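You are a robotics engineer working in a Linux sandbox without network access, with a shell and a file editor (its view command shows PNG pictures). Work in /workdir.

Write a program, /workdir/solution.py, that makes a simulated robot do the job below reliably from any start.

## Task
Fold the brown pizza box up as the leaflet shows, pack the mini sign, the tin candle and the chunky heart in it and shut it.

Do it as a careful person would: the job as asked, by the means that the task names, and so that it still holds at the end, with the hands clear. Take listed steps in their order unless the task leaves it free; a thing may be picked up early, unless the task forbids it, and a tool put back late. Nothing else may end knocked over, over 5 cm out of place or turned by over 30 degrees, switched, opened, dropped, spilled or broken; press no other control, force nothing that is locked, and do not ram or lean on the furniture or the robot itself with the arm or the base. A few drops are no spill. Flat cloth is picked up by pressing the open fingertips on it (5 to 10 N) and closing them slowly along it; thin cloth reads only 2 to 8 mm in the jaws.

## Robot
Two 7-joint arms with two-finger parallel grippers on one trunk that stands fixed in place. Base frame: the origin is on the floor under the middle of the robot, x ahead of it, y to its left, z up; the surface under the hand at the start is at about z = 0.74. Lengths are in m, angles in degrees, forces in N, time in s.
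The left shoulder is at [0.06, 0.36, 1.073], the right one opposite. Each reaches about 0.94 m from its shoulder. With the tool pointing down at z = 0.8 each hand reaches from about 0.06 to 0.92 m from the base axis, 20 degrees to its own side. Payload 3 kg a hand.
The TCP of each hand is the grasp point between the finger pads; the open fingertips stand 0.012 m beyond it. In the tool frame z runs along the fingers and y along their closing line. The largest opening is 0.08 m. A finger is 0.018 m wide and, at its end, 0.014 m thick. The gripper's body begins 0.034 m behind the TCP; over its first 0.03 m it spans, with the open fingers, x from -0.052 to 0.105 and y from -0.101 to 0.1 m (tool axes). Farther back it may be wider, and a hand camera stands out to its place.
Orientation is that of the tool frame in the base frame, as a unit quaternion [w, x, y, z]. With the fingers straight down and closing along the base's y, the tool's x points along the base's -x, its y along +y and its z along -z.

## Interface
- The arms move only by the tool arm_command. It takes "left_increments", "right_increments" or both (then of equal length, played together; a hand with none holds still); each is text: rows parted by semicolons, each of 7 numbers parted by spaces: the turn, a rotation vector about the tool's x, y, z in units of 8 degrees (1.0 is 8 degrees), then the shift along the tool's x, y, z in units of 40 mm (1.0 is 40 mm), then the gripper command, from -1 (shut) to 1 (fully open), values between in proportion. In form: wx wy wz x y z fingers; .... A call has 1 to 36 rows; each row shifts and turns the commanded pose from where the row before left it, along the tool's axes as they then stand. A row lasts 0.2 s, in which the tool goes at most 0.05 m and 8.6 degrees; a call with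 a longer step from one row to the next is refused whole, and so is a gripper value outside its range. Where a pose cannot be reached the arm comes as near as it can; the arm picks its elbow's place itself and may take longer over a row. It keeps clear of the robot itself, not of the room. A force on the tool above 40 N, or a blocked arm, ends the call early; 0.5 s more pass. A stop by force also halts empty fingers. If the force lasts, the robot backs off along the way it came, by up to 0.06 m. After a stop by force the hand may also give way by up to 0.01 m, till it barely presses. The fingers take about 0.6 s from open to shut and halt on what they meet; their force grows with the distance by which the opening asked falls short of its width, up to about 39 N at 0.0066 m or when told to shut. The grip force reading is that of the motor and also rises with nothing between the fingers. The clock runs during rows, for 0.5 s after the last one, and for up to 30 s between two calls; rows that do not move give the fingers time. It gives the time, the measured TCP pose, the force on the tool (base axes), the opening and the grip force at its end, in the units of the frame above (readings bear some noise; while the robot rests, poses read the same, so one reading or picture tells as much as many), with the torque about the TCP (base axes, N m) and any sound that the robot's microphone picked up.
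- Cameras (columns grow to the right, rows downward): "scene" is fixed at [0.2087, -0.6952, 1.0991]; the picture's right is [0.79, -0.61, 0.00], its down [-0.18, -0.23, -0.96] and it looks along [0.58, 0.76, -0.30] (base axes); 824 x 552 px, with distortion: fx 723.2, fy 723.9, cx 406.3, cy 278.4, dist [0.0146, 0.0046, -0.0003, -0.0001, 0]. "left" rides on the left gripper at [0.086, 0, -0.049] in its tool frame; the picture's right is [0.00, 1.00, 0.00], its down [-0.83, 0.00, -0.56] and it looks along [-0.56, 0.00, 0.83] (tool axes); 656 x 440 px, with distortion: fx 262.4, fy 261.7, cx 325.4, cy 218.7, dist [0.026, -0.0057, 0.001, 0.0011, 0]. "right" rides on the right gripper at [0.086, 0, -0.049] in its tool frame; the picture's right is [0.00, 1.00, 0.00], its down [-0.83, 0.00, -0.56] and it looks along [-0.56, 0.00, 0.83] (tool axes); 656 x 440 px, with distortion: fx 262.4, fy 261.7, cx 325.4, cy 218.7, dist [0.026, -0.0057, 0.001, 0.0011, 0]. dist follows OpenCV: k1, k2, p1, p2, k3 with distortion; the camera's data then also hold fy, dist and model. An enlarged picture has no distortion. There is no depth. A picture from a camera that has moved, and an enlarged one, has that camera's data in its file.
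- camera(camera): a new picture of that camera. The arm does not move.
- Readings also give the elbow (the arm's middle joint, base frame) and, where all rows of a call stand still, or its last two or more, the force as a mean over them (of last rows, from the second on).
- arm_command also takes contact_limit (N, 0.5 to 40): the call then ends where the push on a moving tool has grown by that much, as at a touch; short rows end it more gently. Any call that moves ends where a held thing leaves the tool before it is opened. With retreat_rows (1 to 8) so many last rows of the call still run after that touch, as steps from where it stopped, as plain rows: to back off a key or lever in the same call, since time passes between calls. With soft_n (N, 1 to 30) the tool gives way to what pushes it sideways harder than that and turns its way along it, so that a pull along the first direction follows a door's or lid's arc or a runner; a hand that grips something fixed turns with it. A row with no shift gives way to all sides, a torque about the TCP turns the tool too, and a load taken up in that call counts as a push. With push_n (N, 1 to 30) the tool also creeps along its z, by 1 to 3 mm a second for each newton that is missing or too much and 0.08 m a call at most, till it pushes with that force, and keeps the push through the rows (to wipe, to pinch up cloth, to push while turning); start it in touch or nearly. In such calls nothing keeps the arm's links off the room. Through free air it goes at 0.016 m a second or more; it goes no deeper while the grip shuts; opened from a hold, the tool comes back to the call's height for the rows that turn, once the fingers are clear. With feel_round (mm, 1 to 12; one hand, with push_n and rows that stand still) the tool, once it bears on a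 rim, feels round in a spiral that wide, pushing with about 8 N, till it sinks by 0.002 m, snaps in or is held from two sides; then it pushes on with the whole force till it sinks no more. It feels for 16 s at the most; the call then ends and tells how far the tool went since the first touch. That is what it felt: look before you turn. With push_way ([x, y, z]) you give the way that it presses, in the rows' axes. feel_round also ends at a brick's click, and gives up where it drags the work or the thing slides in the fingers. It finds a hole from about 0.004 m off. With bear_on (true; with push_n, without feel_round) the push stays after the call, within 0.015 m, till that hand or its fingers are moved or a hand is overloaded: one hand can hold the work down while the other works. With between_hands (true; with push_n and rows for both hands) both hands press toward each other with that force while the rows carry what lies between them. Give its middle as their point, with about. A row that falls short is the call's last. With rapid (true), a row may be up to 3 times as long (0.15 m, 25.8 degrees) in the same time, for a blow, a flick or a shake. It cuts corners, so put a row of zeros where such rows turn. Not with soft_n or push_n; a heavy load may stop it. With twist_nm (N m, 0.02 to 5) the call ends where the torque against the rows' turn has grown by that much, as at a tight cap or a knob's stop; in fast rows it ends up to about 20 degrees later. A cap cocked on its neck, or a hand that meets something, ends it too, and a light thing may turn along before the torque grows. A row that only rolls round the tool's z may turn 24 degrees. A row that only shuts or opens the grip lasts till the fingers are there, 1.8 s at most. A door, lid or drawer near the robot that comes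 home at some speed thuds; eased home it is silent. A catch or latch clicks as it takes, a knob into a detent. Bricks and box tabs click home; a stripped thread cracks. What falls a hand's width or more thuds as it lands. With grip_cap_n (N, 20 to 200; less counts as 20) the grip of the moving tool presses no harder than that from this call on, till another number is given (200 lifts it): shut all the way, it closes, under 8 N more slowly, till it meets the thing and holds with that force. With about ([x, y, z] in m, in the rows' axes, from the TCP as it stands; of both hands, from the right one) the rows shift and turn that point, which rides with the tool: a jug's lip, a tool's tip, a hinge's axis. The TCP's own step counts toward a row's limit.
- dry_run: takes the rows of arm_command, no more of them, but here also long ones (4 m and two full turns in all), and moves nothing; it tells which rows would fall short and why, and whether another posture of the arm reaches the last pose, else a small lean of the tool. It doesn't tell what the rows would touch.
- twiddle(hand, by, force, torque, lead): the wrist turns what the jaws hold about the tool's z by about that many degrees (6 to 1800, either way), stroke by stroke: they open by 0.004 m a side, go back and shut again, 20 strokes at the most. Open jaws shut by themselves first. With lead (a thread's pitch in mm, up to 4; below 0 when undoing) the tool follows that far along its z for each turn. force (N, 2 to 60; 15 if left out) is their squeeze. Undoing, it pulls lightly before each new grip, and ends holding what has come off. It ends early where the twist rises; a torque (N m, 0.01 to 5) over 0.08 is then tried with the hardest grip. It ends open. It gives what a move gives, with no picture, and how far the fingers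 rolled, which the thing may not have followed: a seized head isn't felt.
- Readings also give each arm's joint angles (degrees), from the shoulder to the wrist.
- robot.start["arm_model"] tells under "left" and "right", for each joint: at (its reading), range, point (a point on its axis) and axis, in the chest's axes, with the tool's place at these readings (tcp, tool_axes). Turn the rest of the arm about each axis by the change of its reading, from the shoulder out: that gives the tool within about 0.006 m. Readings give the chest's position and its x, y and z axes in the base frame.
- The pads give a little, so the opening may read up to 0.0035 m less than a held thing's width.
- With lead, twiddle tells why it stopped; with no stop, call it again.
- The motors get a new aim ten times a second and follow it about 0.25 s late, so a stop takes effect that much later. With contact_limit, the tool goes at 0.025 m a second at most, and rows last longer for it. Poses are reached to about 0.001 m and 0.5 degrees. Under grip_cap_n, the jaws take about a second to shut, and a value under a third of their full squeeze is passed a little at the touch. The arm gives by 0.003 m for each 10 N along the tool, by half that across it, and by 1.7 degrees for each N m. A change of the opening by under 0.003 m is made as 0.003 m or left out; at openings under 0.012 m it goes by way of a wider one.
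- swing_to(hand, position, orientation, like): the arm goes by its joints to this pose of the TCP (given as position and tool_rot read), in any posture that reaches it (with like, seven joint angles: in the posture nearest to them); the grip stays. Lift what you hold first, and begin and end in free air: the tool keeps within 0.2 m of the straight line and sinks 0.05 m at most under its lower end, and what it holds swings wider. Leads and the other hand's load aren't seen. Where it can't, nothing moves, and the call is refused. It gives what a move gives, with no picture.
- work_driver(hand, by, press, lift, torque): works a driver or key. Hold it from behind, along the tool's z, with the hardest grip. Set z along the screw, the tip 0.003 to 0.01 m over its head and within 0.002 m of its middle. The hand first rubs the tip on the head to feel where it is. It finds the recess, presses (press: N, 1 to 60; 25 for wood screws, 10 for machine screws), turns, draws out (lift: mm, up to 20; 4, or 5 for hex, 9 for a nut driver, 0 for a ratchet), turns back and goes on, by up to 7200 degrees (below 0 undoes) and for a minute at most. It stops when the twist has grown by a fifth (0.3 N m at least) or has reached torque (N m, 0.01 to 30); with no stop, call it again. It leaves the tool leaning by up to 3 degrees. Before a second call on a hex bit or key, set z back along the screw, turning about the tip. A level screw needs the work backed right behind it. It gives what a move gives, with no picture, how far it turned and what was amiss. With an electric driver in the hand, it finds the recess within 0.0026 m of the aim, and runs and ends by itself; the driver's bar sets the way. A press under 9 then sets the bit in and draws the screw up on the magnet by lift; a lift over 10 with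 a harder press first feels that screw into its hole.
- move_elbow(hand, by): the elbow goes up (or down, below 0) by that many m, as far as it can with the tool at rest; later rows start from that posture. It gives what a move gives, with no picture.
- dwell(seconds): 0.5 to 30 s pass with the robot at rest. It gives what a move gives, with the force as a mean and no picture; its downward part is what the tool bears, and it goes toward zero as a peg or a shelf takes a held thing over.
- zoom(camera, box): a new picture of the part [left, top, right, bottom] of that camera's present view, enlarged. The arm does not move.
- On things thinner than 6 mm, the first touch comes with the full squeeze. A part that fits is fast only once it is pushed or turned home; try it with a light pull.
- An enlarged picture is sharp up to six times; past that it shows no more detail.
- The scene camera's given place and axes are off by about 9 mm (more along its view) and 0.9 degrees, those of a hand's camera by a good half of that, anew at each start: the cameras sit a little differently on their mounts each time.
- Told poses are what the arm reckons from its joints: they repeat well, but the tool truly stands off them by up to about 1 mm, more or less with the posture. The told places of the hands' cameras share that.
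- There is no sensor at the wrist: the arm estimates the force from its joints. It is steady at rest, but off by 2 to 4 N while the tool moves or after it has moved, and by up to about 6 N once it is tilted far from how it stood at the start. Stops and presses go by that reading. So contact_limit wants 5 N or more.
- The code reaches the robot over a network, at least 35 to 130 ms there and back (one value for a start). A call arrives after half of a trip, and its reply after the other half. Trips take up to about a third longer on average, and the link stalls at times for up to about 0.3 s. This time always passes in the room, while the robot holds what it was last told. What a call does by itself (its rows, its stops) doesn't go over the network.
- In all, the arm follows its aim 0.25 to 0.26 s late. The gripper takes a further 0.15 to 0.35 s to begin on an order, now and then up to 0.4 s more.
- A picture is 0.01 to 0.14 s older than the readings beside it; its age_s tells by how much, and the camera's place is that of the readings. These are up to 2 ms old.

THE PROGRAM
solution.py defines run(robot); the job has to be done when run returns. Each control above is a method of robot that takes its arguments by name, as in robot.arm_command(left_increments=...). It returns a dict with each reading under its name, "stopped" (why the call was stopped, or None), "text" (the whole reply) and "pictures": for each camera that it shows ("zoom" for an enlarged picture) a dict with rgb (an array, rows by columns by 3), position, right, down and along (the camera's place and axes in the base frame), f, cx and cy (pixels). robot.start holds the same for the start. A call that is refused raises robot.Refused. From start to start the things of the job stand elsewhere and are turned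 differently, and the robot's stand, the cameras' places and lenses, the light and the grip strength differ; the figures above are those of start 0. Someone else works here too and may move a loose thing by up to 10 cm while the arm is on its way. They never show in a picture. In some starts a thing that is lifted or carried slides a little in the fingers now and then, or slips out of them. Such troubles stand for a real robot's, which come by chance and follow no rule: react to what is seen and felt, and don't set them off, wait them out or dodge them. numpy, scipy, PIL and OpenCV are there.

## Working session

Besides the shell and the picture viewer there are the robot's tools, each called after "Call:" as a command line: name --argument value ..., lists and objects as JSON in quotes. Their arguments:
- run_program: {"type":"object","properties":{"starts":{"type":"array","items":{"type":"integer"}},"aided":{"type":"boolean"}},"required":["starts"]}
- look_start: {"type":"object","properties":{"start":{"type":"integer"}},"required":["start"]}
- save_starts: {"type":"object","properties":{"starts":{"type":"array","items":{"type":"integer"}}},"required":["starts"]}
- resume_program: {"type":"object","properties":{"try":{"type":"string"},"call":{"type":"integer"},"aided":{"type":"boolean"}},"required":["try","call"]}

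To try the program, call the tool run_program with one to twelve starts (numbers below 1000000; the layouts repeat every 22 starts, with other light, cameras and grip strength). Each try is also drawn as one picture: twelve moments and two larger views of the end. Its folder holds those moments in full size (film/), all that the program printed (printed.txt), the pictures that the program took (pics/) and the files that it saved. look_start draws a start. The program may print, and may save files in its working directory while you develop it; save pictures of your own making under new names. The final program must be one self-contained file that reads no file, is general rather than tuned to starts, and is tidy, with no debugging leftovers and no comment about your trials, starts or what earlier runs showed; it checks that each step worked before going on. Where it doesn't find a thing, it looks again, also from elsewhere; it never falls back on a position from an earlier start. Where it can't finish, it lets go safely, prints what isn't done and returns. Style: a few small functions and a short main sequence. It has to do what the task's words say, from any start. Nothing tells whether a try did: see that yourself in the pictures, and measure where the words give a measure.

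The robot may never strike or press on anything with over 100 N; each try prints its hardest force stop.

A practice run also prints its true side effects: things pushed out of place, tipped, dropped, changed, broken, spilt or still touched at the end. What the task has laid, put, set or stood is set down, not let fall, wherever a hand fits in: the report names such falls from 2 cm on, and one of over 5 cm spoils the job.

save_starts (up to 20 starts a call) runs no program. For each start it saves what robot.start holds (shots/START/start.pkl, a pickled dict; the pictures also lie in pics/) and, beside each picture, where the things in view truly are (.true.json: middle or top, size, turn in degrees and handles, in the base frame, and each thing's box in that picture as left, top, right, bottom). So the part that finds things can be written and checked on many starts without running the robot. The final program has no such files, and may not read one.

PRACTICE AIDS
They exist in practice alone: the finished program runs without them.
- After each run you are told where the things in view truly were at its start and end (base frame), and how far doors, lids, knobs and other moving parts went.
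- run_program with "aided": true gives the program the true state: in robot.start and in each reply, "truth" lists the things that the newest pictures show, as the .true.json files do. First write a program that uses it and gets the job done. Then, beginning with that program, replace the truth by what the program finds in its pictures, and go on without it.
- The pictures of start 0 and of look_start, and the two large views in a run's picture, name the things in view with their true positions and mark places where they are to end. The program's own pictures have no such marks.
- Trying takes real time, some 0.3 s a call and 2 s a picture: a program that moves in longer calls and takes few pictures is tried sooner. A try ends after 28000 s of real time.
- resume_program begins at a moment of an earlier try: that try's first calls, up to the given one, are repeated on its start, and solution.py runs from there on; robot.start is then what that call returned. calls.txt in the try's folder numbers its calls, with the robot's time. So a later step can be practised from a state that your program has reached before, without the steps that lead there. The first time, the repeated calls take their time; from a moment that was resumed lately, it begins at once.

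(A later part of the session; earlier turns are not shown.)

Call:
run_program --starts '[35,43,37,25,22,36,26,40]' --aided true

```text
start 35: the program ran to its end; ended at 252 s after 136 calls; force stops 0; side effects: none; picture: runs/141_start35/film.png
truly, at the start (base frame, m): brown pizza box middle [0.676, 0.015, 0.741], turned 149.0 degrees; mini sign middle [0.7, -0.331, 0.751], turned -66.0 degrees; brown pizza box inside top [0.675, 0.013, 0.743], turned 149.0 degrees; tin candle middle [0.948, -0.297, 0.756], turned -77.0 degrees; chunky heart middle [0.757, 0.307, 0.75], turned -155.0 degrees; brown pizza box right front ear middle [0.643, 0.173, 0.741], turned to -0.0 degrees (shut 90.0, open 0.0); brown pizza box right side middle [0.582, 0.072, 0.741], turned to 0.0 degrees (shut 90.0, open 0.0); brown pizza box front wall middle [0.737, 0.114, 0.741], turned to -0.0 degrees (shut 90.0, open 0.0); brown pizza box wall top middle [0.751, 0.137, 0.741], turned to -0.0 degrees (shut 90.0, open 0.0); brown pizza box lid flap middle [0.504, -0.269, 0.741], turned to 0.0 degrees (shut 90.0, open 0.0); brown pizza box right back ear middle [0.522, -0.026, 0.741], turned to 0.0 degrees (shut 90.0, open 0.0); brown pizza box inner wall middle [0.765, 0.16, 0.741], turned to 0.0 degrees (shut 90.0, open 0.0); brown pizza box lid middle [0.559, -0.179, 0.741], turned to 0.0 degrees (shut 90.0, open 0.0); brown pizza box right lid wing middle [0.471, -0.129, 0.741], turned to 0.0 degrees (shut 90.0, open 0.0); brown pizza box back wall middle [0.616, -0.084, 0.741], turned to -0.0 degrees (shut 90.0, open 0.0); brown pizza box left lid wing middle [0.643, -0.234, 0.741], turned to 0.0 degrees (shut 90.0, open 0.0)
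truly, at the end (base frame, m): brown pizza box middle [0.676, 0.081, 0.742], turned 148.0 degrees; mini sign middle [0.726, -0.346, 0.751], turned -66.0 degrees; brown pizza box inside top [0.675, 0.08, 0.743], turned 148.0 degrees; tin candle middle [0.948, -0.297, 0.756], turned -77.0 degrees; chunky heart middle [0.738, 0.339, 0.75], turned -178.0 degrees; brown pizza box right front ear middle [0.645, 0.239, 0.742], turned to 0.0 degrees (shut 90.0, open 0.0); brown pizza box left lid wing middle [0.639, -0.167, 0.742], turned to 0.1 degrees (shut 90.0, open 0.0); brown pizza box lid middle [0.555, -0.11, 0.741], turned to 0.0 degrees (shut 90.0, open 0.0); brown pizza box lid flap middle [0.499, -0.2, 0.742], turned to 0.1 degrees (shut 90.0, open 0.0); brown pizza box right side middle [0.582, 0.14, 0.742], turned to 0.2 degrees (shut 90.0, open 0.0); brown pizza box front wall middle [0.737, 0.179, 0.742], turned to 0.1 degrees (shut 90.0, open 0.0); brown pizza box left back ear middle [0.708, -0.075, 0.742], turned to 0.0 degrees (shut 90.0, open 0.0); brown pizza box wall top middle [0.752, 0.202, 0.742], turned to -0.0 degrees (shut 90.0, open 0.0); brown pizza box inner wall middle [0.766, 0.225, 0.742], turned to -0.0 degrees (shut 90.0, open 0.0); brown pizza box back wall middle [0.614, -0.017, 0.741], turned to -0.0 degrees (shut 90.0, open 0.0); brown pizza box right lid wing middle [0.468, -0.059, 0.742], turned to 0.0 degrees (shut 90.0, open 0.0)
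truly, parts that move: brown pizza box right front ear turns from 90 (shut) to 0 (open) degrees: -0 at the start, -0 to -0 on the way, 0 at the end; brown pizza box right side turns from 90 (shut) to 0 (open) degrees: 0 at the start, 0 to 0.2 on the way, 0.2 at the end; brown pizza box front wall turns from 90 (shut) to 0 (open) degrees: -0 at the start, -0 to 0.1 on the way, 0.1 at the end; brown pizza box wall top turns from 90 (shut) to 0 (open) degrees: -0 at the start, -0 to -0 on the way, -0 at the end; brown pizza box lid flap turns from 90 (shut) to 0 (open) degrees: 0 at the start, 0 to 0.1 on the way, 0.1 at the end; brown pizza box right back ear turns from 90 (shut) to 0 (open) degrees: 0 at the start, 0 to 0 on the way, 0 at the end; brown pizza box inner wall turns from 90 (shut) to 0 (open) degrees: 0 at the start, 0 to 0 on the way, -0 at the end; brown pizza box lid turns from 90 (shut) to 0 (open) degrees: 0 at the start, 0 to 0 on the way, 0 at the end
Not done: fold the tray, fold the lid and the back wall, pack the items, shut the lid (the box could not be moved into place).

start 43: the program ran to its end; ended at 995 s after 449 calls; force stops 1, the hardest at 40 N; side effects: none; picture: runs/141_start43/film.png
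truly, at the start (base frame, m): brown pizza box middle [0.666, 0.054, 0.741], turned -176.0 degrees; mini sign middle [0.92, -0.337, 0.751], turned -136.0 degrees; brown pizza box inside top [0.666, 0.052, 0.743], turned -176.0 degrees; tin candle middle [0.696, -0.378, 0.756], turned -150.0 degrees; chunky heart middle [0.675, 0.329, 0.75], turned 87.0 degrees; brown pizza box right lid wing middle [0.583, -0.183, 0.741], turned to 0.0 degrees (shut 90.0, open 0.0); brown pizza box lid flap middle [0.691, -0.278, 0.741], turned to 0.0 degrees (shut 90.0, open 0.0); brown pizza box right front ear middle [0.546, 0.162, 0.741], turned to -0.0 degrees (shut 90.0, open 0.0); brown pizza box inner wall middle [0.653, 0.223, 0.741], turned to 0.0 degrees (shut 90.0, open 0.0); brown pizza box wall top middle [0.655, 0.196, 0.741], turned to -0.0 degrees (shut 90.0, open 0.0); brown pizza box front wall middle [0.657, 0.169, 0.741], turned to -0.0 degrees (shut 90.0, open 0.0); brown pizza box lid middle [0.683, -0.172, 0.741], turned to 0.0 degrees (shut 90.0, open 0.0); brown pizza box right side middle [0.555, 0.045, 0.741], turned to -0.0 degrees (shut 90.0, open 0.0); brown pizza box right back ear middle [0.564, -0.07, 0.741], turned to 0.0 degrees (shut 90.0, open 0.0); brown pizza box left lid wing middle [0.783, -0.168, 0.741], turned to 0.0 degrees (shut 90.0, open 0.0); brown pizza box left front ear middle [0.767, 0.179, 0.741], turned to -0.0 degrees (shut 90.0, open 0.0)
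truly, at the end (base frame, m): brown pizza box middle [0.635, 0.045, 0.741], turned 121.0 degrees; brown pizza box inside top [0.634, 0.044, 0.743], turned 121.0 degrees; brown pizza box lid middle [0.631, 0.043, 0.786], turned to 91.7 degrees (shut 90.0, open 0.0); brown pizza box wall top middle [0.711, 0.09, 0.79], turned to 87.7 degrees (shut 90.0, open 0.0); brown pizza box right lid wing middle [0.591, 0.115, 0.767], turned to 87.7 degrees (shut 90.0, open 0.0); brown pizza box right side middle [0.591, 0.119, 0.766], turned to 89.4 degrees (shut 90.0, open 0.0); brown pizza box left lid wing middle [0.676, -0.027, 0.767], turned to 87.8 degrees (shut 90.0, open 0.0); brown pizza box left side middle [0.68, -0.03, 0.766], turned to 89.4 degrees (shut 90.0, open 0.0); brown pizza box inner wall middle [0.708, 0.088, 0.766], turned to 91.5 degrees (shut 90.0, open 0.0); brown pizza box lid flap middle [0.703, 0.086, 0.763], turned to 94.2 degrees (shut 90.0, open 0.0); brown pizza box front wall middle [0.714, 0.092, 0.766], turned to 89.4 degrees (shut 90.0, open 0.0); brown pizza box right back ear middle [0.529, 0.051, 0.766], turned to 90.0 degrees (shut 90.0, open 0.0); brown pizza box back wall middle [0.557, -0.002, 0.766], turned to 90.5 degrees (shut 90.0, open 0.0); box leaflet middle [1.03, -0.05, 0.873], turned -95.0 degrees
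truly, parts that move: brown pizza box right lid wing turns from 90 (shut) to 0 (open) degrees: 0 at the start, 0 to 93.4 on the way, 87.7 at the end; brown pizza box lid flap turns from 90 (shut) to 0 (open) degrees: 0 at the start, 0 to 172 on the way, 94.2 at the end; brown pizza box right front ear turns from 90 (shut) to 0 (open) degrees: -0 at the start, -74.8 to 99.2 on the way, 89.6 at the end; brown pizza box inner wall turns from 90 (shut) to 0 (open) degrees: 0 at the start, 0 to 108.9 on the way, 91.5 at the end; brown pizza box wall top turns from 90 (shut) to 0 (open) degrees: -0 at the start, -0 to 92.8 on the way, 87.7 at the end; brown pizza box front wall turns from 90 (shut) to 0 (open) degrees: -0 at the start, -0.1 to 91.4 on the way, 89.4 at the end; brown pizza box lid turns from 90 (shut) to 0 (open) degrees: 0 at the start, -1.4 to 91.7 on the way, 91.7 at the end; brown pizza box right side turns from 90 (shut) to 0 (open) degrees: -0 at the start, -0.5 to 159.9 on the way, 89.4 at the end

start 37: the program ran to its end; ended at 495 s after 193 calls; force stops 0; side effects: none; picture: runs/141_start37/film.png
truly, at the start (base frame, m): brown pizza box middle [0.679, 0.094, 0.741], turned 175.0 degrees; mini sign middle [0.866, -0.297, 0.751], turned 38.0 degrees; brown pizza box inside top [0.679, 0.093, 0.743], turned 175.0 degrees; tin candle middle [0.505, -0.264, 0.756], turned 85.0 degrees; chunky heart middle [0.629, 0.358, 0.75], turned 23.0 degrees; brown pizza box right lid wing middle [0.557, -0.125, 0.741], turned to 0.0 degrees (shut 90.0, open 0.0); brown pizza box right front ear middle [0.58, 0.221, 0.741], turned to -0.0 degrees (shut 90.0, open 0.0); brown pizza box right side middle [0.569, 0.105,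 0.741], turned to 0.0 degrees (shut 90.0, open 0.0); brown pizza box lid flap middle [0.648, -0.237, 0.741], turned to 0.0 degrees (shut 90.0, open 0.0); brown pizza box lid middle [0.658, -0.131, 0.741], turned to 0.0 degrees (shut 90.0, open 0.0); brown pizza box right back ear middle [0.558, -0.01, 0.741], turned to 0.0 degrees (shut 90.0, open 0.0); brown pizza box front wall middle [0.69, 0.21, 0.741], turned to -0.0 degrees (shut 90.0, open 0.0); brown pizza box wall top middle [0.693, 0.237, 0.741], turned to -0.0 degrees (shut 90.0, open 0.0); brown pizza box inner wall middle [0.695, 0.264, 0.741], turned to 0.0 degrees (shut 90.0, open 0.0); brown pizza box back wall middle [0.668, -0.021, 0.741], turned to -0.0 degrees (shut 90.0, open 0.0); brown pizza box left lid wing middle [0.758, -0.144, 0.741], turned to 0.0 degrees (shut 90.0, open 0.0)
truly, at the end (base frame, m): brown pizza box middle [0.545, 0.107, 0.741], turned -179.0 degrees; mini sign middle [0.866, -0.297, 0.751], turned 38.0 degrees; brown pizza box inside top [0.545, 0.105, 0.743], turned -179.0 degrees; tin candle middle [0.51, -0.357, 0.756], turned 85.0 degrees; chunky heart middle [0.629, 0.358, 0.75], turned 23.0 degrees; brown pizza box inner wall middle [0.542, 0.214, 0.804], turned to 48.7 degrees (shut 90.0, open 0.0); brown pizza box wall top middle [0.542, 0.229, 0.782], turned to 29.7 degrees (shut 90.0, open 0.0); brown pizza box front wall middle [0.542, 0.214, 0.76], turned to 51.3 degrees (shut 90.0, open 0.0); brown pizza box left front ear middle [0.604, 0.201, 0.769], turned to 81.2 degrees (shut 90.0, open 0.0); brown pizza box right front ear middle [0.482, 0.198, 0.769], turned to 81.3 degrees (shut 90.0, open 0.0); brown pizza box lid flap middle [0.553, -0.225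, 0.742], turned to 0.1 degrees (shut 90.0, open 0.0); brown pizza box lid middle [0.551, -0.119, 0.742], turned to -0.5 degrees (shut 90.0, open 0.0); brown pizza box left lid wing middle [0.651, -0.12, 0.742], turned to 0.2 degrees (shut 90.0, open 0.0); brown pizza box left side middle [0.635, 0.109, 0.765], turned to 82.3 degrees (shut 90.0, open 0.0); brown pizza box right lid wing middle [0.45, -0.125, 0.742], turned to 0.3 degrees (shut 90.0, open 0.0); brown pizza box right side middle [0.455, 0.105, 0.765], turned to 82.3 degrees (shut 90.0, open 0.0)
truly, parts that move: brown pizza box right lid wing turns from 90 (shut) to 0 (open) degrees: 0 at the start, 0 to 0.3 on the way, 0.3 at the end; brown pizza box right front ear turns from 90 (shut) to 0 (open) degrees: -0 at the start, -76.1 to 99.3 on the way, 81.3 at the end; brown pizza box right side turns from 90 (shut) to 0 (open) degrees: 0 at the start, -0.4 to 160.3 on the way, 82.3 at the end; brown pizza box lid flap turns from 90 (shut) to 0 (open) degrees: 0 at the start, 0 to 0.2 on the way, 0.1 at the end; brown pizza box lid turns from 90 (shut) to 0 (open) degrees: 0 at the start, -0.6 to 0.1 on the way, -0.5 at the end; brown pizza box right back ear turns from 90 (shut) to 0 (open) degrees: 0 at the start, -76.1 to 0.3 on the way, -37.4 at the end; brown pizza box front wall turns from 90 (shut) to 0 (open) degrees: -0 at the start, -0 to 91.8 on the way, 51.3 at the end; brown pizza box wall top turns from 90 (shut) to 0 (open) degrees: -0 at the start, -0 to 53.9 on the way, 29.7 at the end
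Not done: fold the tray, fold the lid and the back wall, pack the items, shut the lid ("roll front" did not work).

start 25: the program ran to its end; ended at 892 s after 399 calls; force stops 0; side effects: none; picture: runs/141_start25/film.png
truly, at the start (base frame, m): brown pizza box middle [0.686, 0.124, 0.741], turned -177.0 degrees; mini sign middle [0.882, -0.271, 0.751], turned 90.0 degrees; brown pizza box inside top [0.686, 0.122, 0.743], turned -177.0 degrees; tin candle middle [0.52, -0.265, 0.756], turned -45.0 degrees; chunky heart middle [0.555, 0.321, 0.75], turned -93.0 degrees; brown pizza box right front ear middle [0.569, 0.235, 0.741], turned to -0.0 degrees (shut 90.0, open 0.0); brown pizza box wall top middle [0.678, 0.267, 0.741], turned to -0.0 degrees (shut 90.0, open 0.0); brown pizza box front wall middle [0.679, 0.24, 0.741], turned to -0.0 degrees (shut 90.0, open 0.0); brown pizza box inner wall middle [0.676, 0.294, 0.741], turned to 0.0 degrees (shut 90.0, open 0.0); brown pizza box right side middle [0.575, 0.118, 0.741], turned to 0.0 degrees (shut 90.0, open 0.0); brown pizza box left front ear middle [0.789, 0.248, 0.741], turned to -0.0 degrees (shut 90.0, open 0.0); brown pizza box lid flap middle [0.705, -0.208, 0.741], turned to 0.0 degrees (shut 90.0, open 0.0); brown pizza box left side middle [0.796, 0.13, 0.741], turned to 0.0 degrees (shut 90.0, open 0.0); brown pizza box right lid wing middle [0.598, -0.111, 0.741], turned to 0.0 degrees (shut 90.0, open 0.0); brown pizza box right back ear middle [0.582, 0.003, 0.741], turned to 0.0 degrees (shut 90.0, open 0.0); brown pizza box back wall middle [0.692, 0.008, 0.741], turned to -0.0 degrees (shut 90.0, open 0.0)
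truly, at the end (base frame, m): brown pizza box middle [0.534, -0.032, 0.741], turned 122.0 degrees; brown pizza box inside top [0.532, -0.033, 0.743], turned 122.0 degrees; brown pizza box lid middle [0.53, -0.035, 0.786], turned to 91.7 degrees (shut 90.0, open 0.0); brown pizza box right lid wing middle [0.488, 0.037, 0.767], turned to 87.7 degrees (shut 90.0, open 0.0); brown pizza box wall top middle [0.609, 0.014, 0.79], turned to 86.4 degrees (shut 90.0, open 0.0); brown pizza box right side middle [0.488, 0.041, 0.766], turned to 89.4 degrees (shut 90.0, open 0.0); brown pizza box left lid wing middle [0.576, -0.104, 0.767], turned to 87.7 degrees (shut 90.0, open 0.0); brown pizza box left side middle [0.58, -0.106, 0.766], turned to 89.4 degrees (shut 90.0, open 0.0); brown pizza box inner wall middle [0.606, 0.012, 0.766], turned to 92.7 degrees (shut 90.0, open 0.0); brown pizza box lid flap middle [0.601, 0.01, 0.763], turned to 93.8 degrees (shut 90.0, open 0.0); brown pizza box front wall middle [0.612, 0.016, 0.766], turned to 89.4 degrees (shut 90.0, open 0.0); brown pizza box left back ear middle [0.49, -0.13, 0.766], turned to 90.0 degrees (shut 90.0, open 0.0); brown pizza box back wall middle [0.456, -0.081, 0.766], turned to 90.5 degrees (shut 90.0, open 0.0); tea towel middle [0.608, -0.557, 0.757], its own corners [[0.734, -0.555, 0.742], [0.639, -0.547, 0.741], [0.485, -0.625, 0.741], [0.557, -0.516, 0.755]], 19% lying open; box leaflet middle [0.939, 0.03, 0.873], turned -85.0 degrees
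truly, parts that move: brown pizza box right front ear turns from 90 (shut) to 0 (open) degrees: -0 at the start, -75.4 to 99.5 on the way, 89.6 at the end; brown pizza box wall top turns from 90 (shut) to 0 (open) degrees: -0 at the start, -0 to 89.5 on the way, 86.4 at the end; brown pizza box front wall turns from 90 (shut) to 0 (open) degrees: -0 at the start, -0 to 91.3 on the way, 89.4 at the end; brown pizza box inner wall turns from 90 (shut) to 0 (open) degrees: 0 at the start, 0 to 110.6 on the way, 92.7 at the end; brown pizza box right side turns from 90 (shut) to 0 (open) degrees: 0 at the start, 0 to 160.1 on the way, 89.4 at the end; brown pizza box left front ear turns from 90 (shut) to 0 (open) degrees: -0 at the start, -77 to 97.4 on the way, 89.6 at the end; brown pizza box lid flap turns from 90 (shut) to 0 (open) degrees: 0 at the start, 0 to 172 on the way, 93.8 at the end; brown pizza box left side turns from 90 (shut) to 0 (open) degrees: 0 at the start, 0 to 160.6 on the way, 89.4 at the end

start 22: the program ran to its end; ended at 280 s after 150 calls; force stops 0; side effects: none; picture: runs/141_start22/film.png
truly, at the start (base frame, m): brown pizza box middle [0.717, 0.069, 0.741], turned 166.0 degrees; mini sign middle [0.622, -0.329, 0.751], turned 2.0 degrees; brown pizza box inside top [0.717, 0.068, 0.743], turned 166.0 degrees; tin candle middle [0.753, -0.321, 0.756], turned -12.0 degrees; chunky heart middle [0.87, 0.33, 0.75], turned -91.0 degrees; brown pizza box right front ear middle [0.639, 0.211, 0.741], turned to -0.0 degrees (shut 90.0, open 0.0); brown pizza box lid flap middle [0.635, -0.252, 0.741], turned to 0.0 degrees (shut 90.0, open 0.0); brown pizza box front wall middle [0.746, 0.182, 0.741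], turned to -0.0 degrees (shut 90.0, open 0.0); brown pizza box wall top middle [0.753, 0.208, 0.741], turned to -0.0 degrees (shut 90.0, open 0.0); brown pizza box inner wall middle [0.76, 0.234, 0.741], turned to 0.0 degrees (shut 90.0, open 0.0); brown pizza box right side middle [0.61, 0.097, 0.741], turned to 0.0 degrees (shut 90.0, open 0.0); brown pizza box right lid wing middle [0.563, -0.128, 0.741], turned to 0.0 degrees (shut 90.0, open 0.0); brown pizza box lid middle [0.661, -0.15, 0.741], turned to 0.0 degrees (shut 90.0, open 0.0); brown pizza box left lid wing middle [0.758, -0.178, 0.741], turned to 0.0 degrees (shut 90.0, open 0.0); brown pizza box left front ear middle [0.853, 0.156, 0.741], turned to -0.0 degrees (shut 90.0, open 0.0); brown pizza box right back ear middle [0.582, -0.015, 0.741], turned to 0.0 degrees (shut 90.0, open 0.0)
truly, at the end (base frame, m): brown pizza box middle [0.717, 0.069, 0.741], turned 166.0 degrees; mini sign middle [0.673, -0.338, 0.751], turned 1.0 degrees; brown pizza box inside top [0.717, 0.068, 0.743], turned 166.0 degrees; tin candle middle [0.753, -0.321, 0.756], turned -12.0 degrees; chunky heart middle [0.87, 0.33, 0.75], turned -91.0 degrees; brown pizza box lid flap middle [0.635, -0.252, 0.741], turned to 0.0 degrees (shut 90.0, open 0.0); brown pizza box left lid wing middle [0.758, -0.178, 0.741], turned to 0.0 degrees (shut 90.0, open 0.0); brown pizza box lid middle [0.661, -0.15, 0.741], turned to 0.0 degrees (shut 90.0, open 0.0); tea towel middle [0.708, -0.557, 0.757], its own corners [[0.834, -0.555, 0.742], [0.739, -0.547, 0.741], [0.585, -0.625, 0.741], [0.657, -0.516, 0.755]], 19% lying open; brown pizza box right lid wing middle [0.563, -0.128, 0.741], turned to 0.0 degrees (shut 90.0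, open 0.0); brown pizza box left back ear middle [0.796, -0.07, 0.741], turned to 0.0 degrees (shut 90.0, open 0.0); brown pizza box back wall middle [0.688, -0.043, 0.741], turned to -0.0 degrees (shut 90.0, open 0.0); brown pizza box inner wall middle [0.76, 0.234, 0.741], turned to 0.0 degrees (shut 90.0, open 0.0); brown pizza box right front ear middle [0.639, 0.211, 0.741], turned to -0.0 degrees (shut 90.0, open 0.0); brown pizza box right back ear middle [0.582, -0.015, 0.741], turned to 0.0 degrees (shut 90.0, open 0.0); brown pizza box wall top middle [0.753, 0.208, 0.741], turned to -0.0 degrees (shut 90.0, open 0.0)
truly, parts that move: brown pizza box right front ear turns from 90 (shut) to 0 (open) degrees: -0 at the start, -0 to -0 on the way, -0 at the end; brown pizza box lid flap turns from 90 (shut) to 0 (open) degrees: 0 at the start, 0 to 0 on the way, 0 at the end; brown pizza box front wall turns from 90 (shut) to 0 (open) degrees: -0 at the start, -0 to -0 on the way, -0 at the end; brown pizza box wall top turns from 90 (shut) to 0 (open) degrees: -0 at the start, -0 to -0 on the way, -0 at the end; brown pizza box inner wall turns from 90 (shut) to 0 (open) degrees: 0 at the start, 0 to 0 on the way, 0 at the end; brown pizza box right side turns from 90 (shut) to 0 (open) degrees: 0 at the start, 0 to 0 on the way, 0 at the end; brown pizza box right lid wing turns from 90 (shut) to 0 (open) degrees: 0 at the start, 0 to 0 on the way, 0 at the end; brown pizza box lid turns from 90 (shut) to 0 (open) degrees: 0 at the start, 0 to 0 on the way, 0 at the end
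Not done: fold the tray, fold the lid and the back wall, pack the items, shut the lid (there is no room to fold the box).

start 36: the program ran to its end; ended at 822 s after 361 calls; force stops 0; side effects: chunky heart was let fall 4 cm into its place; picture: runs/141_start36/film.png
truly, at the start (base frame, m): brown pizza box middle [0.695, 0.056, 0.741], turned 176.0 degrees; mini sign middle [0.637, -0.411, 0.751], turned 47.0 degrees; brown pizza box inside top [0.695, 0.054, 0.743], turned 176.0 degrees; tin candle middle [0.736, -0.363, 0.756], turned -15.0 degrees; chunky heart middle [0.905, 0.314, 0.75], turned 3.0 degrees; brown pizza box lid flap middle [0.671, -0.275, 0.741], turned to 0.0 degrees (shut 90.0, open 0.0); brown pizza box right lid wing middle [0.578, -0.166, 0.741], turned to 0.0 degrees (shut 90.0, open 0.0); brown pizza box lid middle [0.679, -0.17, 0.741], turned to 0.0 degrees (shut 90.0, open 0.0); brown pizza box right front ear middle [0.593, 0.181, 0.741], turned to -0.0 degrees (shut 90.0, open 0.0); brown pizza box right side middle [0.585, 0.064, 0.741], turned to 0.0 degrees (shut 90.0, open 0.0); brown pizza box right back ear middle [0.577, -0.051, 0.741], turned to 0.0 degrees (shut 90.0, open 0.0); brown pizza box left lid wing middle [0.779, -0.18, 0.741], turned to 0.0 degrees (shut 90.0, open 0.0); brown pizza box front wall middle [0.703, 0.172, 0.741], turned to -0.0 degrees (shut 90.0, open 0.0); brown pizza box back wall middle [0.687, -0.059, 0.741], turned to -0.0 degrees (shut 90.0, open 0.0); brown pizza box wall top middle [0.705, 0.199, 0.741], turned to -0.0 degrees (shut 90.0, open 0.0); brown pizza box inner wall middle [0.707, 0.226, 0.741], turned to 0.0 degrees (shut 90.0, open 0.0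)
truly, at the end (base frame, m): brown pizza box middle [0.633, 0.046, 0.741], turned 120.0 degrees; mini sign middle [0.663, 0.031, 0.754], turned 31.0 degrees; brown pizza box inside top [0.631, 0.045, 0.743], turned 120.0 degrees; tin candle middle [0.632, 0.095, 0.759], turned 45.0 degrees; chunky heart middle [0.683, 0.084, 0.771], turned -176.0 degrees; tea towel middle [0.708, -0.607, 0.757], its own corners [[0.834, -0.605, 0.742], [0.739, -0.597, 0.741], [0.585, -0.675, 0.741], [0.657, -0.566, 0.755]], 19% lying open
truly, parts that move: brown pizza box lid flap turns from 90 (shut) to 0 (open) degrees: 0 at the start, 0 to 172 on the way, 94.6 at the end; brown pizza box right lid wing turns from 90 (shut) to 0 (open) degrees: 0 at the start, 0 to 92.4 on the way, 48.1 at the end; brown pizza box lid turns from 90 (shut) to 0 (open) degrees: 0 at the start, -1.2 to 25.9 on the way, 15.9 at the end; brown pizza box right front ear turns from 90 (shut) to 0 (open) degrees: -0 at the start, -74.2 to 100.5 on the way, 89.6 at the end; brown pizza box right side turns from 90 (shut) to 0 (open) degrees: 0 at the start, 0 to 159.7 on the way, 89.1 at the end; brown pizza box right back ear turns from 90 (shut) to 0 (open) degrees: 0 at the start, -74.1 to 87.2 on the way, 86.7 at the end; brown pizza box left lid wing turns from 90 (shut) to 0 (open) degrees: 0 at the start, 0 to 103.1 on the way, 54.2 at the end; brown pizza box front wall turns from 90 (shut) to 0 (open) degrees: -0 at the start, -0.1 to 92 on the way, 89.4 at the end
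Not done: pack the items, shut the lid (the chunky heart was not found).

start 26: the program ran to its end; ended at 890 s after 388 calls; force stops 0; side effects: none; picture: runs/141_start26/film.png
truly, at the start (base frame, m): brown pizza box middle [0.723, -0.142, 0.741], turned -175.0 degrees; mini sign middle [0.576, -0.48, 0.751], turned -153.0 degrees; brown pizza box inside top [0.723, -0.144, 0.743], turned -175.0 degrees; tin candle middle [0.553, -0.352, 0.756], turned 82.0 degrees; chunky heart middle [0.829, 0.226, 0.75], turned -1.0 degrees; brown pizza box right lid wing middle [0.641, -0.379, 0.741], turned to 0.0 degrees (shut 90.0, open 0.0); brown pizza box right front ear middle [0.603, -0.034, 0.741], turned to -0.0 degrees (shut 90.0, open 0.0); brown pizza box right back ear middle [0.622, -0.266, 0.741], turned to 0.0 degrees (shut 90.0, open 0.0); brown pizza box right side middle [0.613, -0.151, 0.741], turned to 0.0 degrees (shut 90.0, open 0.0); brown pizza box inner wall middle [0.709, 0.027, 0.741], turned to 0.0 degrees (shut 90.0, open 0.0)
truly, at the end (base frame, m): brown pizza box middle [0.588, 0.012, 0.741], turned 121.0 degrees; brown pizza box inside top [0.587, 0.011, 0.743], turned 121.0 degrees; brown pizza box lid middle [0.584, 0.009, 0.786], turned to 91.7 degrees (shut 90.0, open 0.0); brown pizza box wall top middle [0.664, 0.057, 0.79], turned to 82.8 degrees (shut 90.0, open 0.0); brown pizza box right lid wing middle [0.544, 0.082, 0.767], turned to 87.7 degrees (shut 90.0, open 0.0); brown pizza box right side middle [0.544, 0.086, 0.766], turned to 89.4 degrees (shut 90.0, open 0.0); brown pizza box left lid wing middle [0.628, -0.061, 0.767], turned to 87.7 degrees (shut 90.0, open 0.0); brown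 pizza box left side middle [0.632, -0.063, 0.766], turned to 89.4 degrees (shut 90.0, open 0.0); brown pizza box inner wall middle [0.661, 0.055, 0.767], turned to 96.3 degrees (shut 90.0, open 0.0); brown pizza box lid flap middle [0.657, 0.052, 0.763], turned to 93.7 degrees (shut 90.0, open 0.0); brown pizza box front wall middle [0.667, 0.058, 0.766], turned to 89.4 degrees (shut 90.0, open 0.0); brown pizza box right back ear middle [0.482, 0.018, 0.766], turned to 90.0 degrees (shut 90.0, open 0.0); brown pizza box left back ear middle [0.542, -0.085, 0.766], turned to 90.0 degrees (shut 90.0, open 0.0); brown pizza box back wall middle [0.509, -0.035, 0.766], turned to 90.5 degrees (shut 90.0, open 0.0); box leaflet middle [0.964, -0.154, 0.873], turned -88.0 degrees
truly, parts that move: brown pizza box right lid wing turns from 90 (shut) to 0 (open) degrees: 0 at the start, 0 to 94.9 on the way, 87.7 at the end; brown pizza box right front ear turns from 90 (shut) to 0 (open) degrees: -0 at the start, -74.7 to 99.8 on the way, 89.6 at the end; brown pizza box right back ear turns from 90 (shut) to 0 (open) degrees: 0 at the start, -74.6 to 90 on the way, 90 at the end; brown pizza box right side turns from 90 (shut) to 0 (open) degrees: 0 at the start, -0.1 to 159.8 on the way, 89.4 at the end; brown pizza box inner wall turns from 90 (shut) to 0 (open) degrees: 0 at the start, 0 to 119.1 on the way, 96.3 at the end; brown pizza box back wall turns from 90 (shut) to 0 (open) degrees: -0 at the start, -0.9 to 90.5 on the way, 90.5 at the end; brown pizza box lid turns from 90 (shut) to 0 (open) degrees: 0 at the start, -1.3 to 91.7 on the way, 91.7 at the end; brown pizza box wall top turns from 90 (shut) to 0 (open) degrees: -0 at the start, -0 to 88.5 on the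 way, 82.8 at the end

start 40: the program ran to its end; ended at 941 s after 415 calls; force stops 1, the hardest at 40 N; side effects: none; picture: runs/141_start40/film.png
truly, at the start (base frame, m): brown pizza box middle [0.663, 0.114, 0.741], turned -172.0 degrees; mini sign middle [0.574, -0.286, 0.751], turned -113.0 degrees; brown pizza box inside top [0.663, 0.113, 0.743], turned -172.0 degrees; tin candle middle [0.907, -0.268, 0.756], turned -127.0 degrees; chunky heart middle [0.6, 0.362, 0.75], turned 81.0 degrees; brown pizza box lid flap middle [0.708, -0.215, 0.741], turned to 0.0 degrees (shut 90.0, open 0.0); brown pizza box right lid wing middle [0.594, -0.126, 0.741], turned to 0.0 degrees (shut 90.0, open 0.0); brown pizza box wall top middle [0.644, 0.256, 0.741], turned to -0.0 degrees (shut 90.0, open 0.0); brown pizza box front wall middle [0.648, 0.229, 0.741], turned to -0.0 degrees (shut 90.0, open 0.0); brown pizza box inner wall middle [0.64, 0.283, 0.741], turned to 0.0 degrees (shut 90.0, open 0.0); brown pizza box lid middle [0.694, -0.11, 0.741], turned to 0.0 degrees (shut 90.0, open 0.0); brown pizza box right front ear middle [0.538, 0.216, 0.741], turned to -0.0 degrees (shut 90.0, open 0.0); brown pizza box left front ear middle [0.757, 0.246, 0.741], turned to -0.0 degrees (shut 90.0, open 0.0); brown pizza box left lid wing middle [0.794, -0.099, 0.741], turned to 0.0 degrees (shut 90.0, open 0.0); brown pizza box right back ear middle [0.569, -0.015, 0.741], turned to 0.0 degrees (shut 90.0, open 0.0); brown pizza box right side middle [0.553, 0.1, 0.741], turned to 0.0 degrees (shut 90.0, open 0.0)
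truly, at the end (base frame, m): brown pizza box middle [0.538, -0.028, 0.741], turned 120.0 degrees; brown pizza box lid middle [0.534, -0.03, 0.786], turned to 91.7 degrees (shut 90.0, open 0.0); brown pizza box wall top middle [0.615, 0.016, 0.79], turned to 82.6 degrees (shut 90.0, open 0.0); brown pizza box right lid wing middle [0.495, 0.043, 0.767], turned to 87.7 degrees (shut 90.0, open 0.0); brown pizza box right side middle [0.495, 0.047, 0.766], turned to 89.4 degrees (shut 90.0, open 0.0); brown pizza box left lid wing middle [0.578, -0.101, 0.767], turned to 87.7 degrees (shut 90.0, open 0.0); brown pizza box left side middle [0.582, -0.103, 0.766], turned to 89.4 degrees (shut 90.0, open 0.0); brown pizza box inner wall middle [0.612, 0.014, 0.767], turned to 96.4 degrees (shut 90.0, open 0.0); brown pizza box lid flap middle [0.607, 0.012, 0.763], turned to 93.7 degrees (shut 90.0, open 0.0); brown pizza box front wall middle [0.618, 0.018, 0.766], turned to 89.4 degrees (shut 90.0, open 0.0); brown pizza box right back ear middle [0.432, -0.02, 0.766], turned to 90.0 degrees (shut 90.0, open 0.0); brown pizza box left back ear middle [0.492, -0.124, 0.766], turned to 90.0 degrees (shut 90.0, open 0.0); brown pizza box back wall middle [0.459, -0.074, 0.766], turned to 90.5 degrees (shut 90.0, open 0.0); tea towel middle [0.608, -0.557, 0.757], its own corners [[0.734, -0.555, 0.742], [0.639, -0.547, 0.741], [0.485, -0.625, 0.741], [0.557, -0.516, 0.755]], 19% lying open; box leaflet middle [0.934, 0.096, 0.873], turned -90.0 degrees
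truly, parts that move: brown pizza box lid flap turns from 90 (shut) to 0 (open) degrees: 0 at the start, 0 to 172 on the way, 93.7 at the end; brown pizza box right lid wing turns from 90 (shut) to 0 (open) degrees: 0 at the start, 0 to 101.1 on the way, 87.7 at the end; brown pizza box wall top turns from 90 (shut) to 0 (open) degrees: -0 at the start, -0 to 88.6 on the way, 82.6 at the end; brown pizza box front wall turns from 90 (shut) to 0 (open) degrees: -0 at the start, -0 to 91.8 on the way, 89.4 at the end; brown pizza box inner wall turns from 90 (shut) to 0 (open) degrees: 0 at the start, 0 to 120.7 on the way, 96.4 at the end; brown pizza box lid turns from 90 (shut) to 0 (open) degrees: 0 at the start, -2 to 91.7 on the way, 91.7 at the end; brown pizza box right front ear turns from 90 (shut) to 0 (open) degrees: -0 at the start, -76.3 to 98.8 on the way, 89.6 at the end; brown pizza box left front ear turns from 90 (shut) to 0 (open) degrees: -0 at the start, -76.5 to 101.3 on the way, 89.6 at the end
```

```bash
cd /workdir; python3 dev/sm.py 141; echo; cut -c1-170 runs/141_start35/log.txt | head -70
```

```text
6/5s   searched mini sign [ 699.5 -329.   114. ] err [-0.5  2.   0. ]
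6/5s   searched tin candle [ 948.8 -295.2    0. ] err [0.8 1.8 0. ]
6/5s   searched chunky heart [758.9 307.2 205.5] err [1.9 0.2 0.5]
6/5s survey [677.5  14.9 -31.5] err [ 1.3 -0.1 -0.2] 
6/5s  table [ 506.8 -438.   380. ] leaflet [ 926.5 -179.9] [941.5 251.9] [array([0. , 0.1, 0. , 1.5, 8.9, 9.7, 0.6]), array([ -0.4,  -0.4,  -0. ,  -0.4,   0.9, -11.6,   0
6/5s   [ 699.5 -329.   114. ] err [-0.5  2.   0. ] [ 948.8 -295.2    0. ] err [0.8 1.8 0. ] [758.9 307.2 205.5] err [1.9 0.2 0.5]
8/11s   grip mini sign right G h 294 0 0 room 123
11/14s   sight mini sign True [ 698.3 -330.8  114. ] err [-1.7  0.2  0. ]
14/20s   held 49.6
18/29s   lowered -0.3 [ 726. -344.  114.] w 49.6
23/34s   sight mini sign True [ 725.5 -343.1  114. ] err [-0.5  2.9  0. ]
25/38s   grip chunky heart left G h 206 0 0 room 125
28/44s   sight chunky heart True [758.5 306.1 205.5] err [ 1.5 -0.9  0.5]
31/50s   held 49.0
33/52s    stopped in row 8 (left hand): the held thing left the tool; 
33/52s   STOP stopped in row 8 (left hand): the held thing left the tool; the commanded pose is now the measured one 
42/63s   searched chunky heart [677.7 308.5 210. ] err [ 1.7  1.5 -1. ]
44/66s   grip chunky heart left G h 210 0 0 room 197
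47/72s   sight chunky heart True [677.2 306.7 211.5] err [ 1.2 -0.3  0.5]
50/78s   held 49.0
54/87s   lowered 0.0 [738.  340.  181.5] w 48.7
59/92s   sight chunky heart True [738.9 338.2 181.5] err [ 0.9 -0.8 -0.5]
59/92s drag
70/123s  look [677.3  82.4 -32.3] err [ 1.6  1.1 -0.2] 
70/123s square_up
73/134s   STOP the left hand fell short [array([0., 0., 0.]), array([0., 0., 0.])]
78/140s   fit failed
78/140s  look [677.1  81.8 -32.5] err [ 1.5  0.6 -0.5] 
78/140s square_up
80/148s   STOP the left hand fell short [array([0., 0., 0.]), array([0., 0., 0.])]
85/153s   fit failed
85/153s  look [676.9  81.6 -32.6] err [ 1.3  0.3 -0.6] 
85/153s square_up
87/161s   STOP the left hand fell short [array([0., 0., 0.]), array([0., 0., 0.])]
92/166s   fit failed
92/166s  look [676.5  82.  -32.5] err [ 0.9  0.7 -0.5] 
92/166s square_up
94/175s   STOP the left hand fell short [array([0., 0., 0.]), array([0., 0., 0.])]
99/181s   fit failed
99/181s  look [677.7  81.8 -32.7] err [ 2.1  0.6 -0.7] 
99/181s square_up
101/189s   STOP the left hand fell short [array([0., 0., 0.]), array([0., 0., 0.])]
106/194s   fit failed
106/194s  look [677.3  81.8 -32.6] err [ 1.7  0.5 -0.7] 
106/194s square_up
108/202s   STOP the left hand fell short [array([0., 0., 0.]), array([0., 0., 0.])]
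113/207s   fit failed
113/207s  look [676.6  82.1 -32.5] err [ 1.   0.8 -0.5] 
113/207s square_up
115/215s   STOP the left hand fell short [array([0., 0., 0.]), array([0., 0., 0.])]
120/221s   fit failed
120/221s  look [676.8  81.9 -32.5] err [ 1.2  0.7 -0.5] 
120/221s square_up
122/229s   STOP the left hand fell short [array([0., 0., 0.]), array([0., 0., 0.])]
127/234s   fit failed
127/234s  look [677.   81.8 -32.5] err [ 1.4  0.5 -0.5] 
127/234s square_up
129/242s   STOP the left hand fell short [array([0., 0., 0.]), array([0., 0., 0.])]
134/247s   fit failed
134/247s  look [676.8  81.8 -32.5] err [ 1.2  0.6 -0.5] Traceback (most recent call last):
  File "/workdir/dev/sm.py", line 23, in <module>
    print(os.path.basename(d),' '.join(out).replace('b b','bb').replace('b b','bb'),'| END',lastlook.split(']')[-1], open(d+'/printed.txt').read().strip()[-200:] if os.path.exists(d+'/printed.txt') else '')
                                                                                            ^^^^^^^^
NameError: name 'lastlook' is not defined
```

```bash
cd /workdir; cut -c1-170 runs/141_start22/log.txt | head -24; echo; cut -c1-190 runs/141_start37/log.txt | tail -32; echo; cut -c1-190 runs/141_start36/log.txt | tail -26
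```

```text
6/5s   searched mini sign [ 619.9 -324.6    1.5] err [-2.1  4.4 -0.5]
6/5s   searched tin candle [ 751.7 -318.3    0. ] err [-1.3  2.7  0. ]
6/5s   searched chunky heart [871.9 328.5 268.5] err [ 1.9 -1.5 -0.5]
6/5s survey [718.1  69.6 -14.7] err [ 1.2  0.3 -0.2] 
6/5s  table [ 557.2 -388.   430. ] leaflet [ 893.1 -307.3] [982.9 115.3] [array([ 0.1, -0.4,  0.9, -1.4,  0.9, -4.5,  0.1]), array([ 0. , -0.4,  0.5,  3.9, -3.3,  2.2, -0
6/5s   [ 619.9 -324.6    1.5] err [-2.1  4.4 -0.5] [ 751.7 -318.3    0. ] err [-1.3  2.7  0. ] [871.9 328.5 268.5] err [ 1.9 -1.5 -0.5]
8/11s   grip mini sign right G h 181 0 0 room 67
11/16s   sight mini sign True [ 621.5 -325.7    1.5] err [-0.5  3.3 -0.5]
14/22s   held 49.6
17/32s   lowered 0.1 [ 621.5 -325.7    1.5] w 49.6
22/37s   sight mini sign True [ 621.1 -323.5    1.5] err [-0.9  2.5 -0.5]
24/42s   grip mini sign right G h 181 0 0 room 66
27/47s   sight mini sign True [ 621.4 -323.3    1.5] err [-0.6  2.7 -0.5]
30/53s   held 49.6
33/63s   lowered -0.3 [ 621.4 -323.3    1.5] w 49.6
38/69s   sight mini sign True [ 621.7 -321.7    1.5] err [-0.3  2.3  0.5]
40/73s   grip mini sign right G h 181 0 0 room 66
43/79s   sight mini sign True [ 621.3 -321.5    1.5] err [-0.7  2.5  0.5]
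46/85s   held 49.6
49/94s   lowered 0.0 [ 621.3 -321.5    1.5] w 49.6
54/100s   sight mini sign True [ 622.2 -319.3    1.5] err [0.2 2.7 0.5]
56/104s   grip mini sign right G h 181 0 0 room 65
59/110s   sight mini sign True [ 621.8 -319.7    1.5] err [-0.2  2.3  0.5]
62/115s   held 49.6

34/69s  look [586.8 108.7  -8.2] err [0.6 1.3 0. ] 
34/69s square_up
45/96s  look [548.3 107.2  -0.1] err [ 0.2  0.9 -0. ] 
45/96s fold_far_side
56/128s    bite 15 level 1.0 [44.9 50.9  1.4] [14.3  4.9 -0.3]
57/131s    arc 8 [87.4 40.  24.5] [13.1  5.6 -1.9]
62/142s    bite 15 level 1.0 [42.4 49.6  3.4] [14.8  3.   0.7]
63/149s    arc 36 [24.2 37.1 26.1] [ 1.1  0.7 19.1]
70/159s  look [544.3 108.9   1.3] err [ 0.2  1.2 -0. ] fs=89(88) ffe=-37(-38) fbe=-37()
70/159s fold_near_side
78/186s    arc 36 [-28.6 -59.3  26.5] [-2.3 -0.3 17.6]
85/196s  look [544.4 108.8   1.6] err [-0.3  1.5 -0.1] ns=86(88) nfe=-37(-38) nbe=-11()
85/196s fold_front_ears
101/236s  look [544.9 105.6   1.5] err [ 0.5 -1.8 -0.1] ffe=61(72) nfe=60(73)
101/236s crease_front
110/262s    bite 13 level 1.3 [103.3  -6.6   1.1] [12.2  0.9  4. ]
116/274s    bite 13 level 1.0 [103.1  -6.6   0.7] [12.   4.1  5. ]
122/288s    bite 13 level 1.0 [102.4  -6.8   0.9] [14.2  1.1  5.1]
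130/305s  look [545.  106.5   1.4] err [-0.3 -0.4  0.1] wt=10(24) FW=15(5) iw=-5(1)
130/305s roll_front
139/341s   STOP the ears are in the way of the inner wall 
145/352s  look [545.  104.5   1.5] err [-0.3 -2.7  0.1] FW=46(50) wt=26(30) iw=48(46)
145/352s roll_front
154/388s    stopped in row 14 (left hand): the held thing left the tool;
155/389s   STOP the ears are in the way of the inner wall 
161/399s  look [545.4 104.3   1.4] err [ 0.1 -2.6  0. ] FW=46(51) wt=27(30) iw=51(49)
161/399s roll_front
170/434s   STOP the ears are in the way of the inner wall 
176/444s  look [545.  104.1   1.4] err [ 0.2 -2.8  0.2] FW=46(51) wt=27(30) iw=52(49)
176/444s roll_front
185/480s   STOP the ears are in the way of the inner wall 
191/490s  look [545.1 104.5   1.4] err [ 0.3 -2.4  0.2] FW=47(51) wt=24(30) iw=53(49)

251/610s  look [653.9  89.9  -0.2] err [0.3 0.5 0.1] bw=38() lid=19(17)
251/610s slide_tray
265/644s  look [632.7  45.4 -59.5] err [-0.4 -0.3  0. ] 
267/649s   grip mini sign right G h 226 0 0 room 47
270/653s   sight mini sign True [ 636.2 -410.3   46.5] err [-0.8  0.7 -0.5]
273/659s   held 49.4
276/672s   lowered -0.5 [663.3  30.9  30.5] w 49.4
281/677s   sight mini sign True [663.5  33.8  31.5] err [0.5 2.8 0.5]
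284/682s  look [632.9  45.4 -59.5] err [-0.1 -0.3 -0. ] 
286/686s   grip tin candle right G h 240 0 0 room 196
289/691s   sight tin candle True [ 734.2 -362.1    0. ] err [-1.8  0.9  0. ]
292/697s   held 52.8
295/710s   lowered 0.3 [633.2  94.2  60.5] w 52.8
300/715s   sight tin candle True [628.7  97.7   0. ] err [-4.3  2.7  0. ]
303/719s  look [633.1  45.5 -59.6] err [ 0.1 -0.1 -0.1] 
305/724s   grip chunky heart left G h 180 -24 0 room 74
308/729s   sight chunky heart True [907.5 313.6   3. ] err [ 2.5 -0.4  0. ]
311/736s   held 49.1
315/747s   lowered -0.4 [822. 316.   3.] w 49.1
320/753s   sight chunky heart True [822.2 316.2   3. ] err [3.2 0.2 0. ]
323/756s  look [633.   45.4 -59.6] err [-0.1 -0.2 -0.1] 
325/760s   grip chunky heart left G h 183 0 0 room 127
328/766s   sight chunky heart True [821.7 315.7   1.5] err [ 2.7 -0.3 -1.5]
331/772s   held 48.6
332/780s    stopped in row 36 (left hand): the held thing left the tool;
332/780s   STOP stopped in row 36 (left hand): the held thing left the tool; the commanded pose is now the measured one 
```

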